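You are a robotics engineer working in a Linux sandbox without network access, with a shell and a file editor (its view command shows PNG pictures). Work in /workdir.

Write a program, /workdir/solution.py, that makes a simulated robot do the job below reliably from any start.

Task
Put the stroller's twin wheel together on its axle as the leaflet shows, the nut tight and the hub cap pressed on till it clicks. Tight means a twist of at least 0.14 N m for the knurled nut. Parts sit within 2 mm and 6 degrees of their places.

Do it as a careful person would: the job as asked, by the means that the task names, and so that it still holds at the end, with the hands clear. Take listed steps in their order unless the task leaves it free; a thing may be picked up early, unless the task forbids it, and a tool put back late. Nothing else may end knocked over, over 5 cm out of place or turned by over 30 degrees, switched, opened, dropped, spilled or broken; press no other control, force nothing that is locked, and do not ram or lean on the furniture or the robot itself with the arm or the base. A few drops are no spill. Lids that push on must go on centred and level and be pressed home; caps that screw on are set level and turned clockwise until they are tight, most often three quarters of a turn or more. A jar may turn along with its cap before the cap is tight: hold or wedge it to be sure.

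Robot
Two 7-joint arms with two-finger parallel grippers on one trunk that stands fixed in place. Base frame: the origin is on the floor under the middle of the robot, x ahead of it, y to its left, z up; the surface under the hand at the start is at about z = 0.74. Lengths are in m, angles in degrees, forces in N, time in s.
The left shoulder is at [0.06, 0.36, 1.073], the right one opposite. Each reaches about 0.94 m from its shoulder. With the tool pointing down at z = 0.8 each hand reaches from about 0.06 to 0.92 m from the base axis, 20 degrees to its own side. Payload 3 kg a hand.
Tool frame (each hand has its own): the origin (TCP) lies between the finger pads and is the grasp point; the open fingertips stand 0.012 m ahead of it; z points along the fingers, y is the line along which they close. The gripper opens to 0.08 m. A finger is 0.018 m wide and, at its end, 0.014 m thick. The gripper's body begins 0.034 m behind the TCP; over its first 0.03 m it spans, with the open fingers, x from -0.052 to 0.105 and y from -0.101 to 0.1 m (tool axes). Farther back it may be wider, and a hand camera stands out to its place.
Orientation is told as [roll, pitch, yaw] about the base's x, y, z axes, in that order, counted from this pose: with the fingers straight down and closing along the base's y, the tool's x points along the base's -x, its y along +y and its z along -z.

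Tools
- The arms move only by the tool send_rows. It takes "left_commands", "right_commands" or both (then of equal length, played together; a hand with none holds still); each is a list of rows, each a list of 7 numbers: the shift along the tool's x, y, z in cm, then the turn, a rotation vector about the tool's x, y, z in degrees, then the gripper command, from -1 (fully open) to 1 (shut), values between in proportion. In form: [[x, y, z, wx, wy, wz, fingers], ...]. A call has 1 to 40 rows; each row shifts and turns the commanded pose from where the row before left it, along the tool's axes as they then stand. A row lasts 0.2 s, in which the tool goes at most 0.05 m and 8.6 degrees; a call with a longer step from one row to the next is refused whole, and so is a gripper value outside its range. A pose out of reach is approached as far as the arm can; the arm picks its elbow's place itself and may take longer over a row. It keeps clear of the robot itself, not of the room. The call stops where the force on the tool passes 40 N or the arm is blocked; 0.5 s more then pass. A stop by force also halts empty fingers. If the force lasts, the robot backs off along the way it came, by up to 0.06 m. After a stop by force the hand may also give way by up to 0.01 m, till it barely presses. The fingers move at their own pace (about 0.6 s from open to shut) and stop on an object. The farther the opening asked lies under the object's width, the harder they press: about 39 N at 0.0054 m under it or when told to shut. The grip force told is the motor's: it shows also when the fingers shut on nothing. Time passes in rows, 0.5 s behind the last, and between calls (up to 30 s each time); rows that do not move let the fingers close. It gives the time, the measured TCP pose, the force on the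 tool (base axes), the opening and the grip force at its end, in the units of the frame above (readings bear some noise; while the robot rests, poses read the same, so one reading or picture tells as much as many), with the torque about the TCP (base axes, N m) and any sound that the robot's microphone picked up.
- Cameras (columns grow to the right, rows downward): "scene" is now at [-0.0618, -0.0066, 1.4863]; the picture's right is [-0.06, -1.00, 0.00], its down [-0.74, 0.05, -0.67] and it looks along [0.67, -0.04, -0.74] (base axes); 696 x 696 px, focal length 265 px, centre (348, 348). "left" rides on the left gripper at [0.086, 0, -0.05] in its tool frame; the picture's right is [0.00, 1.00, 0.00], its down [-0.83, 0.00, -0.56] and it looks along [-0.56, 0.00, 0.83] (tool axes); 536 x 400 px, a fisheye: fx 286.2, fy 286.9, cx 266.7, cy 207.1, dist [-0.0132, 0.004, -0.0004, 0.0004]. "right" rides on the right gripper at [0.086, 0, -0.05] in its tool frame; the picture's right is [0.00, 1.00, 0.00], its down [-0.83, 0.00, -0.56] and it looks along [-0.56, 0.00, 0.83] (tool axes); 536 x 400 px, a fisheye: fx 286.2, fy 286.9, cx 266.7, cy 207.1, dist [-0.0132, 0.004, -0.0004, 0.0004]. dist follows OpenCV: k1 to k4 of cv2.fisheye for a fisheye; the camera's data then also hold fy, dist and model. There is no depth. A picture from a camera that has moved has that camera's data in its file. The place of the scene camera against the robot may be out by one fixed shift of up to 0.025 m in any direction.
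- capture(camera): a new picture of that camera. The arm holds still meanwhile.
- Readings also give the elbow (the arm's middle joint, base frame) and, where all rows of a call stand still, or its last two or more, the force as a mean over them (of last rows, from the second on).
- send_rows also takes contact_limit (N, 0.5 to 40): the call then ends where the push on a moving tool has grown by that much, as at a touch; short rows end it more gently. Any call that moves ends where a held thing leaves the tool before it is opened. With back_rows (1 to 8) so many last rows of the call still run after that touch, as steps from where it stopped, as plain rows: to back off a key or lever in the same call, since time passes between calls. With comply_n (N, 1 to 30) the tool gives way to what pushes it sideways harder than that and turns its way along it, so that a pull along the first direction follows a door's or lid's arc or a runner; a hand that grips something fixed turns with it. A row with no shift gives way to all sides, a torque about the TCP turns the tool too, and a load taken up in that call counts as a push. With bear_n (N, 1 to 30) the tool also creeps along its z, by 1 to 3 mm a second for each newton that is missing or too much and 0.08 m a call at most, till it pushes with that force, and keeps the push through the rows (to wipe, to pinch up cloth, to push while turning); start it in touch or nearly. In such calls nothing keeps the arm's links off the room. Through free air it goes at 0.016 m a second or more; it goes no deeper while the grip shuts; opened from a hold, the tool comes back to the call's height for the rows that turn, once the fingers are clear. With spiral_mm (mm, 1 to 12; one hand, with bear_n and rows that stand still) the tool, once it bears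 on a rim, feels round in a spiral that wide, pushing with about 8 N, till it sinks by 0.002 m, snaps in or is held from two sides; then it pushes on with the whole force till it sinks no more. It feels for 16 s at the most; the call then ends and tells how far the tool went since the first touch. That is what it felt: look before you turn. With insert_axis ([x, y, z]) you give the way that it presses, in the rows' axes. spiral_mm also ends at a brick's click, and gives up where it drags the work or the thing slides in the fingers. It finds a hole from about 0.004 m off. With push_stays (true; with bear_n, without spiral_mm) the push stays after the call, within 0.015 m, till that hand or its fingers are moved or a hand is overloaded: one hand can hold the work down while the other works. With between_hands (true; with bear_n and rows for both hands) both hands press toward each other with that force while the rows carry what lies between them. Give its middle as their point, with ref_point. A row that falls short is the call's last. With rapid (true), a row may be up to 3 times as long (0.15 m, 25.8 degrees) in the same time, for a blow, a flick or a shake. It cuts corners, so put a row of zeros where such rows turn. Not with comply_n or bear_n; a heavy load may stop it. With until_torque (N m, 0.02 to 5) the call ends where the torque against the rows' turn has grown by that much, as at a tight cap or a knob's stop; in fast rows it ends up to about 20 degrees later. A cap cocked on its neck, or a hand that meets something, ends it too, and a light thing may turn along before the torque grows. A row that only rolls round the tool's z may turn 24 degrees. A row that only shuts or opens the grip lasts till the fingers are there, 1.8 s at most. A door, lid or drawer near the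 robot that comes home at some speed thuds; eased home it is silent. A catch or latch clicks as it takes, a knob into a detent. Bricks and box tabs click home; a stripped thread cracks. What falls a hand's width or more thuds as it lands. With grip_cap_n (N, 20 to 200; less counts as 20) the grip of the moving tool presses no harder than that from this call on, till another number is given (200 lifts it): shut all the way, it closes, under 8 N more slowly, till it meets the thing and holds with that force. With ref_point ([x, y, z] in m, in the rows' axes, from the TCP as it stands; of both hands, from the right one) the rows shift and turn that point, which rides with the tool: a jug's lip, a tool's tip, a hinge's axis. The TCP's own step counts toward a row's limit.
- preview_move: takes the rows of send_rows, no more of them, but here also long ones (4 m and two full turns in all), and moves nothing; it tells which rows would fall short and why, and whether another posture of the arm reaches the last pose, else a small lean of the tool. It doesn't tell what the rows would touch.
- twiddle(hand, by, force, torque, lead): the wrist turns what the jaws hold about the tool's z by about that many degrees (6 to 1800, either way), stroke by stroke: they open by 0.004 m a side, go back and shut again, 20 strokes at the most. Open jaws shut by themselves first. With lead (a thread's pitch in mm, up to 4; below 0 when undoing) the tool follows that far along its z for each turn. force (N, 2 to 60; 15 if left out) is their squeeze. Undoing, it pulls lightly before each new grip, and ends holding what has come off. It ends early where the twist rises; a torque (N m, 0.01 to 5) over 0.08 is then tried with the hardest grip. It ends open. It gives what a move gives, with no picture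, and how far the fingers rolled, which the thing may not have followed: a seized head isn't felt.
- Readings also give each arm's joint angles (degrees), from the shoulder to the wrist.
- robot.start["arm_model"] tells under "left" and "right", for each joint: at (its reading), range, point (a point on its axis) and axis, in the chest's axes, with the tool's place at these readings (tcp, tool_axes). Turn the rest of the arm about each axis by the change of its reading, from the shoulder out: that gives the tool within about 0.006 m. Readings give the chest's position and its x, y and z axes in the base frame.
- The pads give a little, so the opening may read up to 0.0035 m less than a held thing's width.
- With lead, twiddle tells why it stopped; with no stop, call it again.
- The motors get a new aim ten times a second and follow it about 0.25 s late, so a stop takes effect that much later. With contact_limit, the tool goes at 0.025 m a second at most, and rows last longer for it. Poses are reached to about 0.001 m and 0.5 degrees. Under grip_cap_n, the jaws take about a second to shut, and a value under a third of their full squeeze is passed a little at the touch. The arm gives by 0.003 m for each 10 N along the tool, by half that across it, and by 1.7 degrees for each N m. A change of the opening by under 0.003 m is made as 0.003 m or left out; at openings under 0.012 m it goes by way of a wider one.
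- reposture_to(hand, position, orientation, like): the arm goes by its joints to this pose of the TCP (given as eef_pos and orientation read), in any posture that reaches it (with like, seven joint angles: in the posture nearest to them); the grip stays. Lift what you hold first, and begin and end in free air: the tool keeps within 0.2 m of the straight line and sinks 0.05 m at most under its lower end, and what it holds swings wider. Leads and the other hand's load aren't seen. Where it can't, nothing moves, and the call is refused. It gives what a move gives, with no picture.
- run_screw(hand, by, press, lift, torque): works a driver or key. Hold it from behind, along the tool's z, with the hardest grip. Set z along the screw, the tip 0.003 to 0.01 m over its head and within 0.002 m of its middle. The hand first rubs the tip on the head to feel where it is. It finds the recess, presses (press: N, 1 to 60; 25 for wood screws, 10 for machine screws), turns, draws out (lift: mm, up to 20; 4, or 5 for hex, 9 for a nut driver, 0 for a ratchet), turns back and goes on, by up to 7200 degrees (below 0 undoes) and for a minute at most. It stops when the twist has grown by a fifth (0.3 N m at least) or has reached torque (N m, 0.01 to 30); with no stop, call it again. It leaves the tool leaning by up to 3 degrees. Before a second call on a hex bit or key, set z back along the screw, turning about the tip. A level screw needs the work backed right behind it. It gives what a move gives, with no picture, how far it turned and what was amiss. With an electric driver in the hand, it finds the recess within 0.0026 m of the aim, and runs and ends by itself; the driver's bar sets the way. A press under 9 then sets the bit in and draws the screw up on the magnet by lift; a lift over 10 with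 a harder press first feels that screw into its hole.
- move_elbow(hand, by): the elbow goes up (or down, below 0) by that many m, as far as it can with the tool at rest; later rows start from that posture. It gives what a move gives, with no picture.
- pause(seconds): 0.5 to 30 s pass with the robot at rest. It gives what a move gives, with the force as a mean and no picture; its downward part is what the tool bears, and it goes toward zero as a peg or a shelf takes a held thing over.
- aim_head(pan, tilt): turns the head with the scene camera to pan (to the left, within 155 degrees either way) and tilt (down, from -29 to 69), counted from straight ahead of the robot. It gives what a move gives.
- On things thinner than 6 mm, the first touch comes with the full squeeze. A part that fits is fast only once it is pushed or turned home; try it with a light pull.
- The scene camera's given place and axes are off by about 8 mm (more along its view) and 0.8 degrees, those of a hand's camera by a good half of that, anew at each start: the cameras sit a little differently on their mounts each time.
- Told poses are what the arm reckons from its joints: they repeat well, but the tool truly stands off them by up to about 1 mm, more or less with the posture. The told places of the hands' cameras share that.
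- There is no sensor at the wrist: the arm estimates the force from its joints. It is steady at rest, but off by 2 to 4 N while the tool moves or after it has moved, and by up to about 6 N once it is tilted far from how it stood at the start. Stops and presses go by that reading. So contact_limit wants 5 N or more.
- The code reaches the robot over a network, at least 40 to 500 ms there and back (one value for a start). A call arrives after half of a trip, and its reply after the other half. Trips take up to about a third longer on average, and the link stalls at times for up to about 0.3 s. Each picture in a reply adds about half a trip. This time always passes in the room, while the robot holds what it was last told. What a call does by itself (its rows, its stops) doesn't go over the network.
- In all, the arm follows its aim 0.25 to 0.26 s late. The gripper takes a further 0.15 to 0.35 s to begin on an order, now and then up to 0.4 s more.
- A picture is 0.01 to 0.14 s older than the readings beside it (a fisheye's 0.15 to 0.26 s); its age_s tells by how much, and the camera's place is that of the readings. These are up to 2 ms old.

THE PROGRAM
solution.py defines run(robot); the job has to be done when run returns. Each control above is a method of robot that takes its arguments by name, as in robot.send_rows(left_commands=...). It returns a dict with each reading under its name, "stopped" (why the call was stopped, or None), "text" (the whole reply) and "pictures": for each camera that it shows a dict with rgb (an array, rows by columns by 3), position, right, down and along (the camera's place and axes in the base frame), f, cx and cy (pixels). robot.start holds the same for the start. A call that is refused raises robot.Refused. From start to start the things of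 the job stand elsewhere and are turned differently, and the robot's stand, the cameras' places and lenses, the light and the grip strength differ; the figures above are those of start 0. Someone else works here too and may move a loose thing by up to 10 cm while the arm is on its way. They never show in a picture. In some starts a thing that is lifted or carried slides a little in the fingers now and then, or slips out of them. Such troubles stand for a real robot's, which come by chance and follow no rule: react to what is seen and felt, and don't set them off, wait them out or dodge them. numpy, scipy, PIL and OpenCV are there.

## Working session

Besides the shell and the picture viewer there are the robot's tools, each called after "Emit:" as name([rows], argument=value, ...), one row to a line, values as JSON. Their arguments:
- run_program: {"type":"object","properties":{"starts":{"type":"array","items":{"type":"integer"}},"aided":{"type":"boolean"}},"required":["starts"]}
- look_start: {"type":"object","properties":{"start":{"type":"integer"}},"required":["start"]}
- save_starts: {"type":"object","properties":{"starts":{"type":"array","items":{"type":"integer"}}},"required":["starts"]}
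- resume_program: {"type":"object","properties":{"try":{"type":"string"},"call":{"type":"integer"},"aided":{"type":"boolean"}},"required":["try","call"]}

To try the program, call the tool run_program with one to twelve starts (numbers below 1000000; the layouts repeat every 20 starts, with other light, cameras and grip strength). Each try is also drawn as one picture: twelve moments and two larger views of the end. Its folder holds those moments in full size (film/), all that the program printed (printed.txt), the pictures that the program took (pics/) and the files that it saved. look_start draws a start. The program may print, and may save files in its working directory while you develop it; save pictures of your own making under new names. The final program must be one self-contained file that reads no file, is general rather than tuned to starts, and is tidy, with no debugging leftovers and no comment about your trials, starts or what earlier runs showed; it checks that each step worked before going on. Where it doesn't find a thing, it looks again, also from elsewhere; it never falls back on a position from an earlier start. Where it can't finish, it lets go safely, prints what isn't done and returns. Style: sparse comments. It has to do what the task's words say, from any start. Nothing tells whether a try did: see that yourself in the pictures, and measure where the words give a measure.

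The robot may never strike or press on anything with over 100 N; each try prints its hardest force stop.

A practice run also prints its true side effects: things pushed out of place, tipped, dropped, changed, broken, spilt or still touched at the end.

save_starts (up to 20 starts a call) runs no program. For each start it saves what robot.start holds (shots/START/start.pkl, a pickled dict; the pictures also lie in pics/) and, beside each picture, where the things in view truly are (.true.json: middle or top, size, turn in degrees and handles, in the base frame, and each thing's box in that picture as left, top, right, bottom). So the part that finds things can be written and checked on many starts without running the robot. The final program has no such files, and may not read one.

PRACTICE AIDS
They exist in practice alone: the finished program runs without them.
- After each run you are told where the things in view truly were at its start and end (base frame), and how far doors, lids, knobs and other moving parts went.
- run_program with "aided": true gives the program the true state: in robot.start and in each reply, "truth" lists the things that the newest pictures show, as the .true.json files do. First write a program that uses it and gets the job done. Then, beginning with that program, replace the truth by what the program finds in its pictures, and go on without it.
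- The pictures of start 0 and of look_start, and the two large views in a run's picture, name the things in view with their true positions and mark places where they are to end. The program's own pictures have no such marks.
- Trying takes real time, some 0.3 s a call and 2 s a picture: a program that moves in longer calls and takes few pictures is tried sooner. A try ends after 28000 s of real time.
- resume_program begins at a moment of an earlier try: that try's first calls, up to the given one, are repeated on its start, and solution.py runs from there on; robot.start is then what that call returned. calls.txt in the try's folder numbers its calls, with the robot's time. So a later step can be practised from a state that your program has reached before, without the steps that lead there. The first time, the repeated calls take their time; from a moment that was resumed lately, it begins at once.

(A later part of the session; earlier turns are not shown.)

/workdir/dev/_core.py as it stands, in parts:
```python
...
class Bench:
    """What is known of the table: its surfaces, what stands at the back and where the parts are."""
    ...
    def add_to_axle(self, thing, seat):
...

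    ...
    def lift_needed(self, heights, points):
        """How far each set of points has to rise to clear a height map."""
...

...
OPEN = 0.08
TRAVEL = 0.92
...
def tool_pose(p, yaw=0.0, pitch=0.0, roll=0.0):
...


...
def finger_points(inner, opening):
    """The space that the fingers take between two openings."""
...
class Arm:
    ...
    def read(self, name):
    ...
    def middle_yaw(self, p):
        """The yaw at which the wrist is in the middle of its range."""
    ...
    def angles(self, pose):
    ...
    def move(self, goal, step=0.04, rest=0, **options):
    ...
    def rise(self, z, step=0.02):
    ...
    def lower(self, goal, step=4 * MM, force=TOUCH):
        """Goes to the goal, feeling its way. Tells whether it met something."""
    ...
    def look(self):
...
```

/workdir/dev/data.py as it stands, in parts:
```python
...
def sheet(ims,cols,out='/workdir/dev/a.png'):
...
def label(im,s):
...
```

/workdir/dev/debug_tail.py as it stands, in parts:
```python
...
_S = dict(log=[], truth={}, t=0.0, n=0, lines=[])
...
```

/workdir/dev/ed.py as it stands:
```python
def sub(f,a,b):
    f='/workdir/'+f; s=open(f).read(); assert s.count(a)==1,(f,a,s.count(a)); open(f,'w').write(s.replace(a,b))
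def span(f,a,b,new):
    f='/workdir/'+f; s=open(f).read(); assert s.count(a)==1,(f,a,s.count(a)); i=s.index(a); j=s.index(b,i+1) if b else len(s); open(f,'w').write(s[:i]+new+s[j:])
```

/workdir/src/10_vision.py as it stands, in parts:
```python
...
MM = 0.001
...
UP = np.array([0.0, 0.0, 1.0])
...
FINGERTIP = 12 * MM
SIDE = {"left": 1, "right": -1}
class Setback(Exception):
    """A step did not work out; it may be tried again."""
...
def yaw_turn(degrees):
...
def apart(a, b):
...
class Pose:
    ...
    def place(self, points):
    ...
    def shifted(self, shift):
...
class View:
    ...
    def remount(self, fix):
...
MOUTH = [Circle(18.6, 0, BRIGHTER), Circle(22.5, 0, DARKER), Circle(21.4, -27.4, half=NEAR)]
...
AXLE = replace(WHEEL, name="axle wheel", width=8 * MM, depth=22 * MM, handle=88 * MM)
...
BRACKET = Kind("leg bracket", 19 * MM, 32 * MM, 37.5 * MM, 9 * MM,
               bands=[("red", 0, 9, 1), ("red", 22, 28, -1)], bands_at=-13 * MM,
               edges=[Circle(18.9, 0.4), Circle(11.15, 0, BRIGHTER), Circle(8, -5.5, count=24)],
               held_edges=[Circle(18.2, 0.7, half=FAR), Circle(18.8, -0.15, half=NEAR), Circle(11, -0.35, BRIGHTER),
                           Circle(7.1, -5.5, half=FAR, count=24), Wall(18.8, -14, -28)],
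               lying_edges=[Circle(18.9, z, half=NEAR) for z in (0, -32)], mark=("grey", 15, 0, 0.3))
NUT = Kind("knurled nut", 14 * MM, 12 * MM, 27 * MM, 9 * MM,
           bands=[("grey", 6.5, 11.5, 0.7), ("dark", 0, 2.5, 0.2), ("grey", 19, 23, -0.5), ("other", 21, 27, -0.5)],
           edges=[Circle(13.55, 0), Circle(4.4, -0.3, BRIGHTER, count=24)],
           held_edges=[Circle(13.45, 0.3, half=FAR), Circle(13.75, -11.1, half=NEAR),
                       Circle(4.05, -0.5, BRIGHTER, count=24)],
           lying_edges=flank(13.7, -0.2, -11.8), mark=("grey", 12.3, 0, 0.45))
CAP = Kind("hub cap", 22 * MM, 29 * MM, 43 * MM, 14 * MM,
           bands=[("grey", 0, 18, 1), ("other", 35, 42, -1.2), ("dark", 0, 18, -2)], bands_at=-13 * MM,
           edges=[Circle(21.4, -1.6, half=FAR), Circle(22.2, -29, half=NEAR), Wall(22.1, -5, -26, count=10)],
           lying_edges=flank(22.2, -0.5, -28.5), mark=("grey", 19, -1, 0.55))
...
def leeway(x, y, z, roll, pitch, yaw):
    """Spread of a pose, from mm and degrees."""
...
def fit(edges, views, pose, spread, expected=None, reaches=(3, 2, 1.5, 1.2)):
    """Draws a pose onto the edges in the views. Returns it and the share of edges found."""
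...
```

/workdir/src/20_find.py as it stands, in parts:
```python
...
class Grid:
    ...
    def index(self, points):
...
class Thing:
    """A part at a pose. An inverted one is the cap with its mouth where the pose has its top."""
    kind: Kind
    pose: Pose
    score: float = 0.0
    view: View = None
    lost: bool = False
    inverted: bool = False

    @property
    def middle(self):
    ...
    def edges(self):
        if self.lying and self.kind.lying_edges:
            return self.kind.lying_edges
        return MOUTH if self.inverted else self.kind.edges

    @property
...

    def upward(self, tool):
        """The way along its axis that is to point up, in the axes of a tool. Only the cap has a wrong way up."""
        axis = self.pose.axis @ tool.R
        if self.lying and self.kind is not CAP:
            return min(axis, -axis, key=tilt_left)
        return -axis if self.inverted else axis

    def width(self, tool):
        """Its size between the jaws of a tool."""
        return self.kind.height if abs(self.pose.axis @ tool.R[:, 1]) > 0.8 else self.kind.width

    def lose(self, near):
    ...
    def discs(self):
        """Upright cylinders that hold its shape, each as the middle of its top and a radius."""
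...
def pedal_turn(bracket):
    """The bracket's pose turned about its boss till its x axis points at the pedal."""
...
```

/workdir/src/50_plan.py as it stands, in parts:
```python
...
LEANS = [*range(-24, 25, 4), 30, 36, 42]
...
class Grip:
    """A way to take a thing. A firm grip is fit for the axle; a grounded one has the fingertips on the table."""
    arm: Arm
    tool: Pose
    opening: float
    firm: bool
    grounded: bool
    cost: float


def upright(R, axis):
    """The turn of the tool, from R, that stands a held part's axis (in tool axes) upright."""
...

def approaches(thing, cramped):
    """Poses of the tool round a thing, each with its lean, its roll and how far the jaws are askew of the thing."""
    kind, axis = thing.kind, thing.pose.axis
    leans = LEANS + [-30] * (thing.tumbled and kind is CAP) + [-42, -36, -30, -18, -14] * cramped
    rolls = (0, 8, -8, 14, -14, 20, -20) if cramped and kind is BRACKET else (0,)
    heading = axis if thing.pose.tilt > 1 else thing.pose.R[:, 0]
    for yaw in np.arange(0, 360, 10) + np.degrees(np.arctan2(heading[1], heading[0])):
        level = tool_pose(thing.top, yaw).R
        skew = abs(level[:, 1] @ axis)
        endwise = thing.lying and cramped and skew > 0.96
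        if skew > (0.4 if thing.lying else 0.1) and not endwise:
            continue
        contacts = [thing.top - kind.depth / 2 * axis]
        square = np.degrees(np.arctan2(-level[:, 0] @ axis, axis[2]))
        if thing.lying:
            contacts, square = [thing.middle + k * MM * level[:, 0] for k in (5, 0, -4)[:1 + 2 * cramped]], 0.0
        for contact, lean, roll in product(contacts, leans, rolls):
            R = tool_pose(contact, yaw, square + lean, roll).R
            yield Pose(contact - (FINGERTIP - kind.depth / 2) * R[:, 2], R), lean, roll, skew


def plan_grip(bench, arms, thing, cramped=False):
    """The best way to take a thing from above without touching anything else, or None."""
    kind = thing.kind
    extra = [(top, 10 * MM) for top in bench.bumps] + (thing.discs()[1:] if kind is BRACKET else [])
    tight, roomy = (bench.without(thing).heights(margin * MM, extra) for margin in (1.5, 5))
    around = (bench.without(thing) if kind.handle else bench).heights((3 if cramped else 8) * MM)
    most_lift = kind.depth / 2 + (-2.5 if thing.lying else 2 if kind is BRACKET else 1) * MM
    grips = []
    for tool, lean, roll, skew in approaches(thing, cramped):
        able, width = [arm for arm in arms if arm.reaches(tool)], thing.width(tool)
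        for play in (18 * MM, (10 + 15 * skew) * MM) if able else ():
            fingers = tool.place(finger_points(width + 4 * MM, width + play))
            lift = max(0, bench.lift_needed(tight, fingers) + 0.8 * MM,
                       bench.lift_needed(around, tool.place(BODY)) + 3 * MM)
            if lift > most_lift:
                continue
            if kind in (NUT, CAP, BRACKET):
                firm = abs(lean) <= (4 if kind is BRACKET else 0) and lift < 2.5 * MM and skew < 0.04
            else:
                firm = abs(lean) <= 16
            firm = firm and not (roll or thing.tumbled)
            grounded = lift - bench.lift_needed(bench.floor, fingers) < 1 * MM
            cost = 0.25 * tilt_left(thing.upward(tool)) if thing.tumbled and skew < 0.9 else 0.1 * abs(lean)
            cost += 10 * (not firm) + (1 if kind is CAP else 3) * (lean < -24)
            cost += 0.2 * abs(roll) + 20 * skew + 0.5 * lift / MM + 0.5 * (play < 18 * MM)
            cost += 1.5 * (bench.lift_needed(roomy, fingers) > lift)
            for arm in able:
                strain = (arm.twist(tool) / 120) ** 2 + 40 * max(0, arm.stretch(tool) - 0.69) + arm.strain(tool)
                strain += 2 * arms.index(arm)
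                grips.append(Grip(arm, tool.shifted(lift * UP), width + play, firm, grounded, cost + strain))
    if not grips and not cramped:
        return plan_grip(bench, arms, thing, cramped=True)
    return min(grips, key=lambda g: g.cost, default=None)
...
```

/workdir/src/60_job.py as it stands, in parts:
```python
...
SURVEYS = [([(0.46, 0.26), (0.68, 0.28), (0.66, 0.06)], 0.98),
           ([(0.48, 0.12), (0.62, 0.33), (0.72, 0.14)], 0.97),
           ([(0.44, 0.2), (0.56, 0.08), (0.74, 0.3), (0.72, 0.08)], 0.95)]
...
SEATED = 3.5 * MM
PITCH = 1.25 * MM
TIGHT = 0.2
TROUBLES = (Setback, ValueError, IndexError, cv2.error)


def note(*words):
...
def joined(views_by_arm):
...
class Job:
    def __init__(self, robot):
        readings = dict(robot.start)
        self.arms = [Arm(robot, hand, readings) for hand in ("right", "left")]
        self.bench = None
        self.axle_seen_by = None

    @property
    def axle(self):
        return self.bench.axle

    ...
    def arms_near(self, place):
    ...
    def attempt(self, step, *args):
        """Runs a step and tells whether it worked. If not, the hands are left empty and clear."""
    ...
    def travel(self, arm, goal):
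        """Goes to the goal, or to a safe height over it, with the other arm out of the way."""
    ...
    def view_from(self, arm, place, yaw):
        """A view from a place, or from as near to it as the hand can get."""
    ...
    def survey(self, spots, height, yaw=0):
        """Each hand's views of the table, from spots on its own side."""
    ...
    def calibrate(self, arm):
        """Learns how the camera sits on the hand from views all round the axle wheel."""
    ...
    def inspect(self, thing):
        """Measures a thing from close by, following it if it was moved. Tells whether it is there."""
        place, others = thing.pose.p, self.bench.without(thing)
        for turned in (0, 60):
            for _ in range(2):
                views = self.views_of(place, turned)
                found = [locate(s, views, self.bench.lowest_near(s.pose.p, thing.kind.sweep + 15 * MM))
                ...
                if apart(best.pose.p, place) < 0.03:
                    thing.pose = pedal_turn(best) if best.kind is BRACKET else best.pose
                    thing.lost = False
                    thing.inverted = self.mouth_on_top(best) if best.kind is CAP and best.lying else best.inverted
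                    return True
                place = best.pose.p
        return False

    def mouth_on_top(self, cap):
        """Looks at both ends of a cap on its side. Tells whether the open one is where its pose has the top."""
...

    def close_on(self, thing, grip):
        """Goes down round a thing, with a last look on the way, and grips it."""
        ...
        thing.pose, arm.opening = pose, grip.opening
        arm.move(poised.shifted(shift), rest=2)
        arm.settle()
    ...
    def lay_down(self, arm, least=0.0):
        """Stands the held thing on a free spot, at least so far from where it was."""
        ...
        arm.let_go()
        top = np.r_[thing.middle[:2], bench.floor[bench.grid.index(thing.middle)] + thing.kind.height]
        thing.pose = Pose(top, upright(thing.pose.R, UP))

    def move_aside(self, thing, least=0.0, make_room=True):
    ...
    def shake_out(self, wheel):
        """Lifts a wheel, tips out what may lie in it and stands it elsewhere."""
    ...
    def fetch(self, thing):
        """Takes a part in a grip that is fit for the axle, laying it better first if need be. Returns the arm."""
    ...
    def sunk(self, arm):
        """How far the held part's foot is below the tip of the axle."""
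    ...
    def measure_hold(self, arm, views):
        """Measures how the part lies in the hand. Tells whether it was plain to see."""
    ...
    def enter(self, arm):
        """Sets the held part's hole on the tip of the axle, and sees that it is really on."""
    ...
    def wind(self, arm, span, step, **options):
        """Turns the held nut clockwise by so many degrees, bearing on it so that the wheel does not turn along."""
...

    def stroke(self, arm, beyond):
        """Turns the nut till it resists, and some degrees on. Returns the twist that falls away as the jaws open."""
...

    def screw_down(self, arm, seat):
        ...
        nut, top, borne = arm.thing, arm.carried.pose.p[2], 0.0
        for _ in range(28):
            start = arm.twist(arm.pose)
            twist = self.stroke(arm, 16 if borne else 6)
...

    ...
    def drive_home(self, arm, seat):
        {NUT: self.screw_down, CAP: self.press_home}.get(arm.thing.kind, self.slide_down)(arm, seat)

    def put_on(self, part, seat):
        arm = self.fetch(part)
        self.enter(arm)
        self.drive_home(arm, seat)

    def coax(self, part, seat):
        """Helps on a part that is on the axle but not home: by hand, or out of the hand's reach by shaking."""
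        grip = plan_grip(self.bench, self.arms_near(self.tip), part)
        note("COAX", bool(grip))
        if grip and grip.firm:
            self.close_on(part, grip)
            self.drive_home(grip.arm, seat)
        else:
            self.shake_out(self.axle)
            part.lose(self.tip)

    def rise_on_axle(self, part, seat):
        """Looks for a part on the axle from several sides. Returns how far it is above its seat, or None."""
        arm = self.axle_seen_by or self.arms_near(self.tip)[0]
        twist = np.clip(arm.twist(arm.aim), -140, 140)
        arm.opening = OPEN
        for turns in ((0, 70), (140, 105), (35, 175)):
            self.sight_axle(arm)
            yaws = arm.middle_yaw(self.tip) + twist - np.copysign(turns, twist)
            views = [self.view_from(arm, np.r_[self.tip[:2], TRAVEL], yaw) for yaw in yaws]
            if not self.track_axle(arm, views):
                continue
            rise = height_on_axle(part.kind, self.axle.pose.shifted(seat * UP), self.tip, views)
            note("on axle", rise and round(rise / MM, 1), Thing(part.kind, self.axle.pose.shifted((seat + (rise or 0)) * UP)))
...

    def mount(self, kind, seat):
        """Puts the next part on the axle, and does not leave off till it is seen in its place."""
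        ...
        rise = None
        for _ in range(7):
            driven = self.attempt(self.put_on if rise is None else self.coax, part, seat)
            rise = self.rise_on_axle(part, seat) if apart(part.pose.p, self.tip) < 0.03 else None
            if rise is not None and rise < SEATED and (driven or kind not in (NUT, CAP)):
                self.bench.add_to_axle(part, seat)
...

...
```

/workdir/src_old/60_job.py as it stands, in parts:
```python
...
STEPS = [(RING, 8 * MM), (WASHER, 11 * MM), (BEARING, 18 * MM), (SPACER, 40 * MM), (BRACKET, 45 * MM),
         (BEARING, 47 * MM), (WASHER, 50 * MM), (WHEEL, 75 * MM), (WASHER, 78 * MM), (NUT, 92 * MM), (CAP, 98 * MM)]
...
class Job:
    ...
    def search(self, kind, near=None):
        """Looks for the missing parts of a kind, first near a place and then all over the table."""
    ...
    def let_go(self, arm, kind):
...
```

View /tmp/a.png

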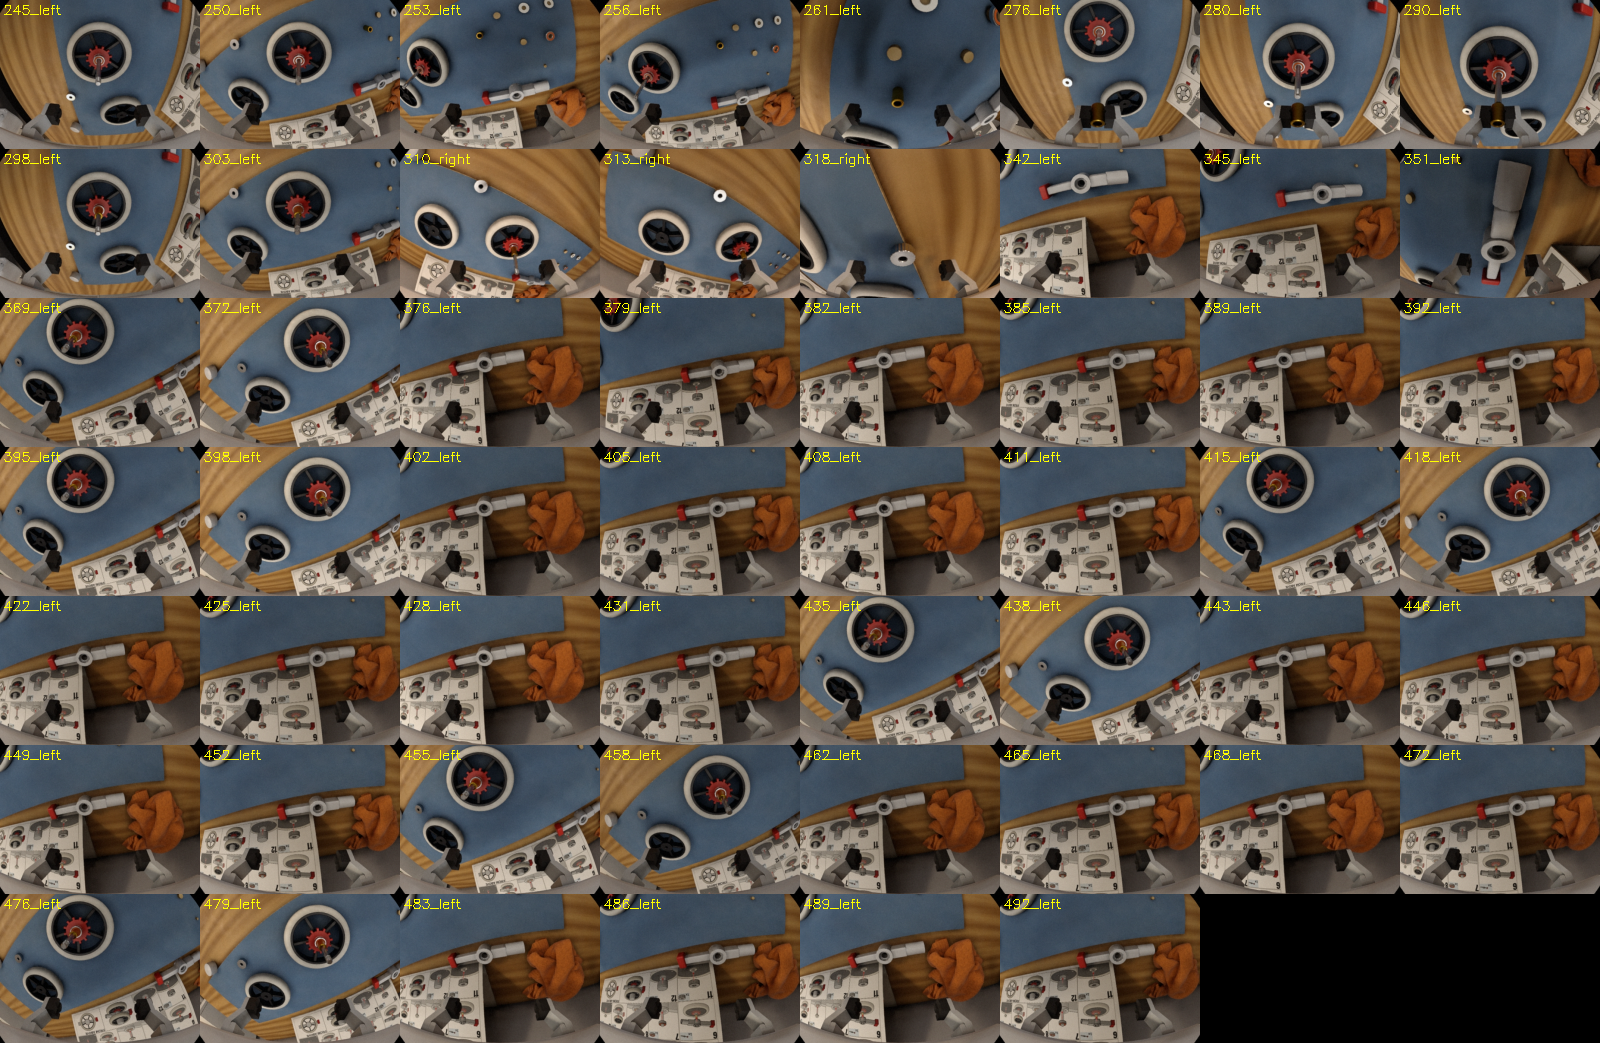

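```bash
cd /workdir; python3 - <<'E'
import glob
run='047_start805'
caps=[int(l.split()[0]) for l in open(f'runs/{run}/calls.txt') if 'capture' in l]
f=sorted(int(x.split('/')[-1].split('_')[0]) for x in glob.glob(f'runs/{run}/pics/*.png'))[3:]
m=[(c,p) for c,p in zip(caps,f) if 340<=p<=380]; print(m)
L=open(f'runs/{run}/calls.txt').read().split('\n'); print(' | '.join(l.replace(' s send_rows','') for l in L[m[1][0]:m[3][0]]))
E
cd dev; python3 - <<'E'
import cv2,numpy as np
from data import sheet,label
ims=[label(cv2.resize(cv2.imread(f'/workdir/runs/047_start805/pics/{n}.png'),None,fx=1.4,fy=1.4),n) for n in ['345_left','351_left','376_left','379_left']]
sheet(ims,2,'/tmp/a.png')
E
grep -n "BRACKET = " -B3 -A14 ../src/10_vision.py; grep -n "class Kind" -A28 ../src/10_vision.py
```

```text
[(301, 342), (304, 345), (309, 351), (326, 369), (329, 372), (333, 376), (336, 379)]
305 440.0 | 306 441.6 | 307 447.1 | 308 448.1 | 309 448.2 s capture | 310 449.5 | 311 450.6 | 312 451.6 | 313 452.6 | 314 453.7 | 315 457.3 | 316 458.1 | 317 459.8 | 318 461.4 | 319 462.8 | 320 464.4 | 321 465.5 | 322 467.3 | 323 468.1 | 324 470.2 | 325 471.2 | 326 471.4 s capture
272-                     Wall(6.6, -3, -19, BLUER, count=10), Circle(4.1, -0.2, BRIGHTER, count=24)],
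273-              mark=("amber", 6.5, -7, 0.12))
274-SPACER.lying_edges = SPACER.edges
275:BRACKET = Kind("leg bracket", 19 * MM, 32 * MM, 37.5 * MM, 9 * MM,
276-               bands=[("red", 0, 9, 1), ("red", 22, 28, -1)], bands_at=-13 * MM,
277-               edges=[Circle(18.9, 0.4), Circle(11.15, 0, BRIGHTER), Circle(8, -5.5, count=24)],
278-               held_edges=[Circle(18.2, 0.7, half=FAR), Circle(18.8, -0.15, half=NEAR), Circle(11, -0.35, BRIGHTER),
279-                           Circle(7.1, -5.5, half=FAR, count=24), Wall(18.8, -14, -28)],
280-               lying_edges=[Circle(18.9, z, half=NEAR) for z in (0, -32)], mark=("grey", 15, 0, 0.3))
281-NUT = Kind("knurled nut", 14 * MM, 12 * MM, 27 * MM, 9 * MM,
282-           bands=[("grey", 6.5, 11.5, 0.7), ("dark", 0, 2.5, 0.2), ("grey", 19, 23, -0.5), ("other", 21, 27, -0.5)],
283-           edges=[Circle(13.55, 0), Circle(4.4, -0.3, BRIGHTER, count=24)],
284-           held_edges=[Circle(13.45, 0.3, half=FAR), Circle(13.75, -11.1, half=NEAR),
285-                       Circle(4.05, -0.5, BRIGHTER, count=24)],
286-           lying_edges=flank(13.7, -0.2, -11.8), mark=("grey", 12.3, 0, 0.45))
287-CAP = Kind("hub cap", 22 * MM, 29 * MM, 43 * MM, 14 * MM,
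288-           bands=[("grey", 0, 18, 1), ("other", 35, 42, -1.2), ("dark", 0, 18, -2)], bands_at=-13 * MM,
289-           edges=[Circle(21.4, -1.6, half=FAR), Circle(22.2, -29, half=NEAR), Wall(22.1, -5, -26, count=10)],
209:class Kind:
210-    """A kind of part, with its frame in the middle of its top face.
211-
212-    The jaws take it across width and down to depth, under a handle that may stand up from that face.
213-    Seen from above, it has bands of colour (with their radii in mm and a weight) at the height bands_at.
214-    It shows other edges between the jaws, and others again if it can lie on its side.
215-    On the axle it is told by its mark: a circle of one colour, and the least share of its edges.
216-    """
217-    name: str
218-    radius: float
219-    height: float
220-    width: float
221-    depth: float
222-    bands: list
223-    edges: list
224-    held_edges: list = None
225-    lying_edges: list = None
226-    mark: tuple = None
227-    rests_on: float = BOARD
228-    handle: float = 0.0
229-    bands_at: float = 0.0
230-
231-    @property
232-    def sweep(self):
233-        return PEDAL + 14 * MM if self is BRACKET else self.radius
234-
235-
236-def flank(radius, top, bottom):
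237-    """The edges round the part of a cylinder's wall that is in view."""
```

View /tmp/a.png

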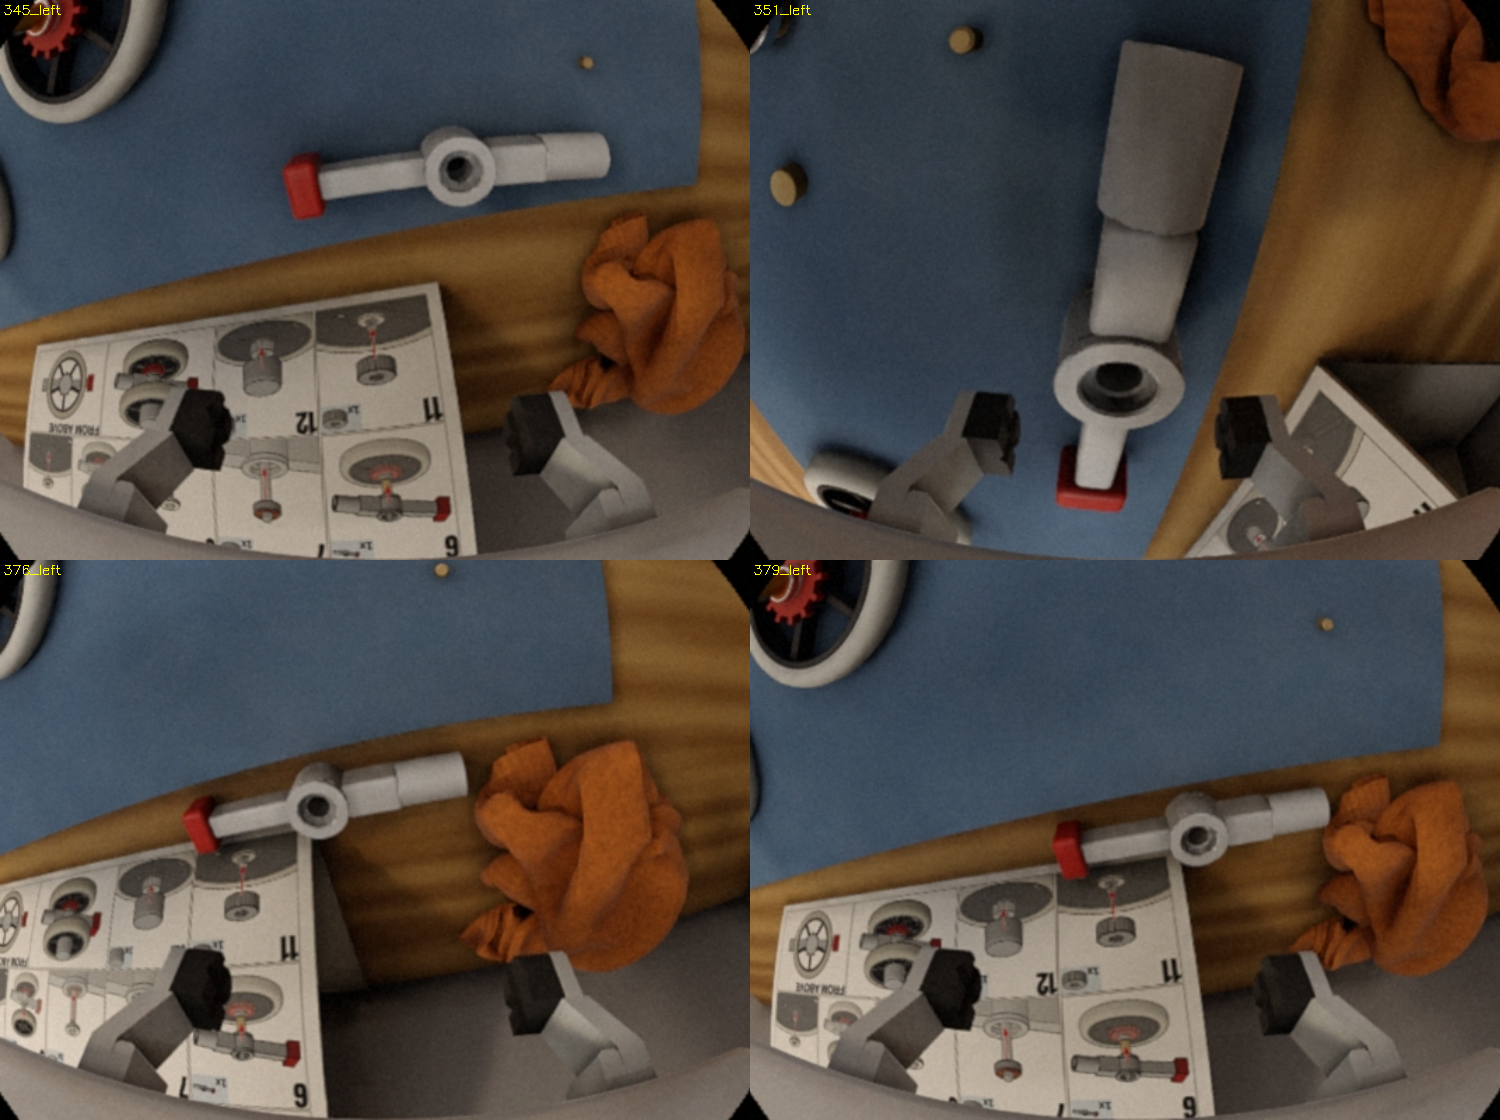

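```bash
cd /workdir; python3 - <<'E'
import glob,re,numpy as np
S=[];D=[]
for f in sorted(glob.glob('runs/0[2-4]*/log.txt')):
    L=open(f).read().split('\n')
    i=[k for k,l in enumerate(L) if '== knurled nut' in l]
    if not i: continue
    L=L[i[0]:]
    e=[k for k,l in enumerate(L) if 'entered?' in l]
    w=[k for k,l in enumerate(L) if '  wind' in l and ' z ' in l]
    if not e or not w: continue
    e=[k for k in e if k<w[0]]
    if not e: continue
    S.append(float(re.search(r'sunk (-?[\d.]+)',L[e[-1]]).group(1)))
    z=[float(re.search(r' z ([\d.]+)',L[k]).group(1)) for k in w]
    D.append((z[0]-z[-1])*1000)
print(len(S),np.round(np.percentile(S,[0,5,50,95,100]),1)); print(np.round(np.percentile(D,[0,5,50,95,100]),1))
E
grep -n "class View" -A45 src/10_vision.py | head -70; cat dev/build.py; cat dev/lg.sh
```

```text
49 [-0.3  0.   0.8  1.3  1.8]
[ 6.3  6.9  8.9 13.4 14.8]
93:class View:
94-    """A fisheye picture of a hand camera, with the pose of the tool that took it."""
95-
96-    def __init__(self, picture, tool, opening, mount_fix, cast=None):
97-        self.picture, self.tool, self.opening, self.cast = picture, tool, opening, cast
98-        self.rgb = np.asarray(picture["rgb"], np.float32)
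99-        axes = np.array([picture["right"], picture["down"], picture["along"]]).T
100-        self.told = Pose(np.array(picture["position"], float), Rotation.from_matrix(axes).as_matrix())
101-        self.remount(mount_fix)
102-
103-    def remount(self, fix):
104-        self.camera = self.told @ Pose(fix[:3], turn(fix[3:]))
105-
106-    def in_hand(self):
107-        """The same view with the tool's frame for its world."""
108-        view = copy(self)
109-        view.camera, view.tool = self.tool.inverse() @ self.camera, Pose(np.zeros(3))
110-        return view
111-
112-    def project(self, points):
113-        pic = self.picture
114-        q = self.camera.local(points)
115-        r = np.hypot(q[..., 0], q[..., 1]) + 1e-12
116-        t = np.arctan2(r, q[..., 2])
117-        scale = t * np.polyval([*pic["dist"][::-1], 1.0], t * t) / r
118-        return np.stack([pic["f"] * scale * q[..., 0] + pic["cx"],
119-                         pic["fy"] * scale * q[..., 1] + pic["cy"]], -1)
120-
121-    def sample(self, uv, image=None, method=cv2.INTER_CUBIC):
122-        uv = uv.astype(np.float32)
123-        return cv2.remap(self.rgb if image is None else image, uv[..., 0], uv[..., 1],
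124-                         method, borderMode=cv2.BORDER_REPLICATE)
125-
126-    @cached_property
127-    def slopes(self):
128-        """Colour gradients along columns and rows, as contrasts."""
129-        smooth = cv2.GaussianBlur(self.rgb, (0, 0), 0.9)
130-        level = cv2.GaussianBlur(smooth.mean(-1), (0, 0), 2.5)[..., None] + 25
131-        return [cv2.Sobel(smooth, cv2.CV_32F, *d) / 4 / level for d in ((1, 0), (0, 1))]
132-
133-    def along_sight(self, point, z):
134-        """The point at height z that looks the same as the given one."""
135-        ray = point - self.camera.p
136-        return self.camera.p + ray * (z - self.camera.p[2]) / ray[2]
137-
138-    def sees(self, points, margin=1 * MM):
import glob,sys,re
src='\n\n'.join(open(f).read() for f in sorted(glob.glob('/workdir/src/[0-9]*.py')))
if len(sys.argv)>1 and sys.argv[1]=='final':
    src=re.sub(r'def note\(\*words\):\n    pass\n\n\n','',src)
    src=re.sub(r'(?m)^ *note\(.*\n','',src)
    src=src.replace('except TROUBLES as trouble:\n            self.recover()','except TROUBLES:\n            self.recover()')
else:
    src+=open('/workdir/dev/debug_tail.py').read()
    for extra in sys.argv[1:]: src+=open('/workdir/dev/'+extra+'_tail.py').read()
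compile(src,'solution.py','exec')
open('/workdir/solution.py','w').write(src)
print(len(src.splitlines()),'lines')
#!/bin/bash
# usage: lg.sh run from_call to_call [width]
awk -v a=$2 -v b=$3 '{n=substr($2,2)+0; if(n>=a && n<=b) print}' /workdir/runs/$1/log.txt | sed -e 's/the commanded pose is now.*//' -e 's/^ *[0-9]* //' -e 's/ q0.00//' | tr -s ' ' | cut -c1-${4:-170}
```

```bash
cd /workdir; cp -r src src_047; cd dev; python3 - <<'E'
from ed import *
F='src/20_find.py'
sub(F,'''    """A part at a pose. An inverted one is the cap with its mouth where the pose has its top."""''','''    """A part at a pose. An inverted one is a nut or cap with its underside where the pose has its top."""''')
sub(F,'''        return MOUTH if self.inverted else self.kind.edges
''','''        return MOUTH if self.inverted and self.kind is CAP else self.kind.edges
''')
span(F,'    def upward(self, tool):','    def width(self, tool):','''    @property
    def up(self):
        return -self.pose.axis if self.inverted else self.pose.axis

    def upward(self, tool):
        """The way along its axis that is to point up, in the axes of a tool. Most parts fit either way."""
        axis = self.up @ tool.R
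        return min(axis, -axis, key=tilt_left) if self.lying and self.kind not in (NUT, CAP) else axis

''')
P='src/50_plan.py'
span(P,'def approaches(thing, cramped):','def plan_grip','''def approaches(thing, cramped):
    """Poses of the tool round a thing, each with its lean, its awkwardness and how far the jaws are askew."""
    kind, axis = thing.kind, thing.pose.axis
    leans = LEANS + [-30] * (thing.tumbled and kind is CAP) + [-42, -36, -30, -18, -14] * cramped
    variants = [(0, 0)]
    if cramped and kind is BRACKET:
        variants += [(roll, 0) for roll in (8, -8, 14, -14, 20, -20)] + [(0, 6 * MM), (0, -6 * MM)]
    heading = axis if thing.pose.tilt > 1 else thing.pose.R[:, 0]
    for yaw in np.arange(0, 360, 10) + np.degrees(np.arctan2(heading[1], heading[0])):
        level = tool_pose(thing.top, yaw).R
        skew = abs(level[:, 1] @ axis)
        endwise = thing.lying and cramped and skew > 0.96
        if skew > (0.4 if thing.lying else 0.1) and not endwise:
            continue
        contacts = [thing.top - kind.depth / 2 * axis]
        square = np.degrees(np.arctan2(-level[:, 0] @ axis, axis[2]))
        if thing.lying:
            contacts, square = [thing.middle + k * MM * level[:, 0] for k in (5, 0, -4)[:1 + 2 * cramped]], 0.0
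        for contact, lean, (roll, off_centre) in product(contacts, leans, variants):
            R = tool_pose(contact, yaw, square + lean, roll).R
            tool = Pose(contact + R @ [off_centre, 0, kind.depth / 2 - FINGERTIP], R)
            yield tool, lean, 0.2 * abs(roll) + 0.5 * abs(off_centre) / MM, skew


''')
sub(P,'''(-2.5 if thing.lying else 2 if kind is BRACKET else 1) * MM''','''(-2.5 if thing.lying else 2 + cramped if kind is BRACKET else 1) * MM''')
sub(P,'''    for tool, lean, roll, skew in approaches''','''    for tool, lean, awkward, skew in approaches''')
sub(P,'''firm and not (roll or thing.tumbled)''','''firm and not (awkward or thing.tumbled)''')
sub(P,'''            grounded = lift - bench.lift_needed(bench.floor, fingers) < 1 * MM
''','''            on_arms = kind is BRACKET and lift > 5 * MM
            grounded = on_arms or lift - bench.lift_needed(bench.floor, fingers) < 1 * MM
''')
sub(P,'''(1 if kind is CAP else 3) * (lean < -24)''','''(1 if kind is CAP or thing.inverted else 3) * (lean < -24)''')
sub(P,'''cost += 0.2 * abs(roll) + 20 * skew''','''cost += awkward + 20 * skew''')
sub(P,'''A firm grip is fit for the axle; a grounded one has the fingertips on the table."""''','''A firm grip is fit for the axle; a grounded one goes down till the fingertips touch."""''')
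J='src/60_job.py'
sub(J,'''        self.axle_seen_by = None

    @property
    def axle(self):''','''        self.axle_seen_by = None
        self.strokes = iter(range(STROKES))

    @property
    def axle(self):''')
sub(J,'''TIGHT = 0.2
''','''TIGHT = 0.2
STROKES = 50
''')
sub(J,'''        for _ in range(28):
''','''        for _ in self.strokes:
''')
sub(J,'''                    thing.pose = pedal_turn(best) if best.kind is BRACKET else best.pose
                    thing.lost = False
                    thing.inverted = self.mouth_on_top(best) if best.kind is CAP and best.lying else best.inverted
                    return True
''','''                    if best.lying and best.kind in (NUT, CAP):
                        best.inverted = self.mouth_on_top(best) if best.kind is CAP else best.up @ thing.up < 0
                    thing.pose = pedal_turn(best) if best.kind is BRACKET else best.pose
                    thing.lost, thing.inverted = False, bool(best.inverted)
                    return True
''')
span(J,'    def close_on(self, thing, grip):','        arm.move(poised.shifted(shift), rest=2)','''    def last_look(self, thing, arm):
        """Measures a thing from just over it. Returns by how much it lies off the place that was planned for."""
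        on_axle = self.on_axle(thing)
        if on_axle and thing.inverted:
            return np.zeros(3)
        level = thing.pose.tilt < 1 and not on_axle
        spread = leeway(3, 3, 0.05, 0.05, 0.05, 0.05) if level else leeway(1.5, 1.5, 1, 3, 3, 3)
        pose, share = fit(thing.edges, [arm.look()], thing.pose, spread, reaches=(5, 3, 2, 1.5, 1.2))
        shift = (Thing(thing.kind, pose).top - thing.top) * [1, 1, 0]
        note("pregrasp", np.round(shift / MM, 2), "share %.2f" % share)
        if share < 0.25 or np.linalg.norm(shift) > 4 * MM:
            raise Setback(f"the {thing.kind.name} is not where it was")
        thing.pose = pose
        return shift

    def close_on(self, thing, grip):
        """Goes down round a thing, with a last look on the way, and grips it."""
        kind, arm = thing.kind, grip.arm
        top = max(place[2] for place, _ in thing.discs())
        lowest = grip.tool.place(finger_points(kind.width, grip.opening))[:, 2].min()
        poised = grip.tool.shifted((top + 8 * MM - lowest) * UP)
        arm.opening = OPEN if kind.width < 30 * MM else grip.opening
        self.travel(arm, poised)
        if arm.lower(poised, 5 * MM, 10):
            raise Setback(f"something is in the way over the {kind.name}")
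        shift = self.last_look(thing, arm)
        arm.opening = grip.opening
''')
sub(J,'''        top = np.r_[thing.middle[:2], bench.floor[bench.grid.index(thing.middle)] + thing.kind.height]
        thing.pose = Pose(top, upright(thing.pose.R, UP))
''','''        # The nut's two faces look alike, so on its side it keeps the pose that tells them apart.
        if not (thing.kind is NUT and thing.lying):
            top = np.r_[thing.middle[:2], bench.floor[bench.grid.index(thing.middle)] + thing.kind.height]
            thing.pose = Pose(top, upright(thing.pose.R, UP))
''')
sub(J,'''    def stroke(self, arm, beyond):''','''    def thread_takes(self, arm):
        """Starts the held nut. The wrong way up, it slides down over the thread instead."""
        self.wind(arm, 48, 8)
        if self.sunk(arm) > UNTHREADED:
            self.measure_hold(arm, [arm.look()])
        note("thread: sunk %.1f" % (self.sunk(arm) / MM))
        return self.sunk(arm) < UNTHREADED

    def stroke(self, arm, beyond):''')
sub(J,'''PITCH = 1.25 * MM
''','''UNTHREADED = 5.5 * MM
PITCH = 1.25 * MM
''')
span(J,'    def put_on(self, part, seat):','    def rise_on_axle','''    def put_on(self, part, seat):
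        arm = self.fetch(part)
        self.enter(arm)
        if part.kind is NUT and not self.thread_takes(arm):
            arm.let_go()
            part.inverted = True
            raise Setback("the thread did not take the nut")
        self.drive_home(arm, seat)

    def coax(self, part, seat):
        """Helps on a part that is on the axle but not home: by hand, or out of the hand's reach by shaking.

        An inverted nut is drawn off aslant and stood on its side, to be turned on from there.
        """
        grip = plan_grip(self.bench, self.arms_near(self.tip), part, cramped=part.inverted)
        note("COAX", grip and (grip.arm.hand, np.round(grip.arm.angles(grip.tool))), part)
        if grip and part.inverted:
            self.close_on(part, grip)
            grip.arm.rise(grip.arm.aim.p[2] + 0.02, 2 * MM)
            self.lay_down(grip.arm)
        elif grip and grip.firm:
            self.close_on(part, grip)
            self.drive_home(grip.arm, seat)
        else:
            self.shake_out(self.axle)
            part.lose(self.tip)

''')
sub(J,'''        for _ in range(7):
            driven''','''        for _ in range(9):
            driven''')
E
cat > n803_tail.py <<'E'


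def _go(self):
    for arm in self.arms:
        arm.rise(TRAVEL); arm.move(tool_pose([min(arm.aim.p[0], 0.46), arm.aim.p[1], 0.98]))
    views = self.survey(*SURVEYS[0])
    top = Pose(np.array([0.668, 0.035, 0.851]))
    for arm in self.arms:
        vs, side, centre = [], SIDE[arm.hand], top.p
        for twist, height, aside in ((100, 0.98, 0), (45, 0.99, 0.09), (45, 0.99, -0.09), (10, 0.97, 0), (-35, 0.99, 0), (-80, 0.97, 0)):
            yaw = arm.middle_yaw(centre) + twist * side
            vs.append(self.view_from(arm, np.r_[centre[:2], height] + aside * yaw_turn(yaw)[:, 1], yaw))
        fix, pose, share = calibrate(vs, top, arm.mount_fix, 0.825)
        fix, pose, share = calibrate(vs, pose, fix, 0.825)
        note('cal', fix / MM, pose.p, share)
        arm.mount_fix = fix
        for v in views[arm]: v.remount(fix)
    self.bench = bench = Bench(joined(views), Thing(AXLE, Pose(np.array([0.668, 0.035, 0.776]))))
    for kind, seat in STEPS[:9]:
        t = Thing(kind, top); bench.things.append(t); bench.add_to_axle(t, seat)
    for kind, name in ((NUT, 'knurled nut'), (CAP, 'hub cap')):
        c = [t['centre'] for _, _, r in _S['log'] for t in r.get('truth', []) if t['name'] == name and 'size' in t][-1]
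        bench.things.append(Thing(kind, Pose(np.array(c) + kind.height / 2 * UP)))
    for kind, seat in STEPS[9:]:
        note("==", kind.name)
        self.mount(kind, seat)
Job.work = _go
E
python3 build.py n803; python3 lint.py 2>&1 | head
```

```text
2051 lines
```

```bash
cd /workdir/dev; python3 - <<'E'
from ed import *
J='src/60_job.py'
sub(J,'''        self.strokes = iter(range(STROKES))
''','''        self.strokes = iter(range(STROKES))
        self.driven = False
''')
sub(J,'''self.slide_down)(arm, seat)
''','''self.slide_down)(arm, seat)
        self.driven = True
''')
sub(J,'''            driven = self.attempt(self.put_on if rise is None else self.coax, part, seat)
''','''            self.driven = False
            self.attempt(self.put_on if rise is None else self.coax, part, seat)
''')
sub(J,'''(driven or kind not in (NUT, CAP))''','''(self.driven or kind not in (NUT, CAP))''')
E
python3 build.py n803
```

```text
2054 lines
```

Emit:
resume_program(try="047_start803", call=708, aided=true)

```text
start 803: the program ran to its end; ended at 3767 s after 1364 calls; force stops 1, the hardest at 40 N; side effects: none; picture: runs/049_start803/film.png
truly, at the start (base frame, m): axle wheel middle [0.668, 0.035, 0.807], turned -90.0 degrees; brake ring middle [0.585, 0.17, 0.754], turned -171.0 degrees; nylon washer middle [0.623, 0.26, 0.759], turned -90.0 degrees; ball bearing middle [0.693, 0.295, 0.761], turned -90.0 degrees; spacer sleeve middle [0.874, 0.258, 0.746], turned -91.0 degrees; ball bearing middle [0.693, 0.355, 0.761], turned -90.0 degrees; nylon washer middle [0.623, 0.315, 0.759], turned -90.0 degrees; loose wheel middle [0.767, -0.177, 0.763], turned -122.0 degrees; nylon washer middle [0.623, 0.37, 0.759], turned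 -90.0 degrees; leg bracket middle [0.821, 0.135, 0.766], turned 108.0 degrees; knurled nut middle [0.552, -0.035, 0.753], turned 58.0 degrees; hub cap middle [0.706, -0.323, 0.765], turned 47.0 degrees; blue work board middle [0.708, 0.035, 0.749], turned -90.0 degrees
truly, at the end (base frame, m): axle wheel middle [0.668, 0.035, 0.807], turned -90.0 degrees; brake ring middle [0.668, 0.036, 0.78], turned 156.0 degrees; loose wheel middle [0.668, 0.036, 0.838], turned -142.0 degrees; nylon washer middle [0.645, 0.15, 0.751], turned -149.0 degrees; leg bracket middle [0.669, 0.036, 0.805], turned -101.0 degrees; knurled nut middle [0.668, 0.035, 0.857], turned -24.0 degrees; hub cap middle [0.706, -0.323, 0.765], turned 47.0 degrees
truly, parts that move: shoe proofer bottle trigger turns from 0 (shut) to 20 (open) degrees: -0 at the start, -0 to -0 on the way, -0 at the end
Not finished: the knurled nut could not be put in its place. Still to go on: knurled nut, hub cap.
cpu 141 s; flags: #124 p26  thread did not take the nut | #143 p30 COAX ('left', array([-100.,  -42.,    0.])) [nut 0.668,0.036,0.8604 t0 q0.00 | #165 p30  knurled nut slipped out of the fingers | #247 p42  thread did not take the nut | #412 p85  fingers met something at the twin wheel | #556 p124  fingers met something at the twin wheel | #589 p131  fingers met something at the twin wheel | #665 p151  knurled nut  spirals 0
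```

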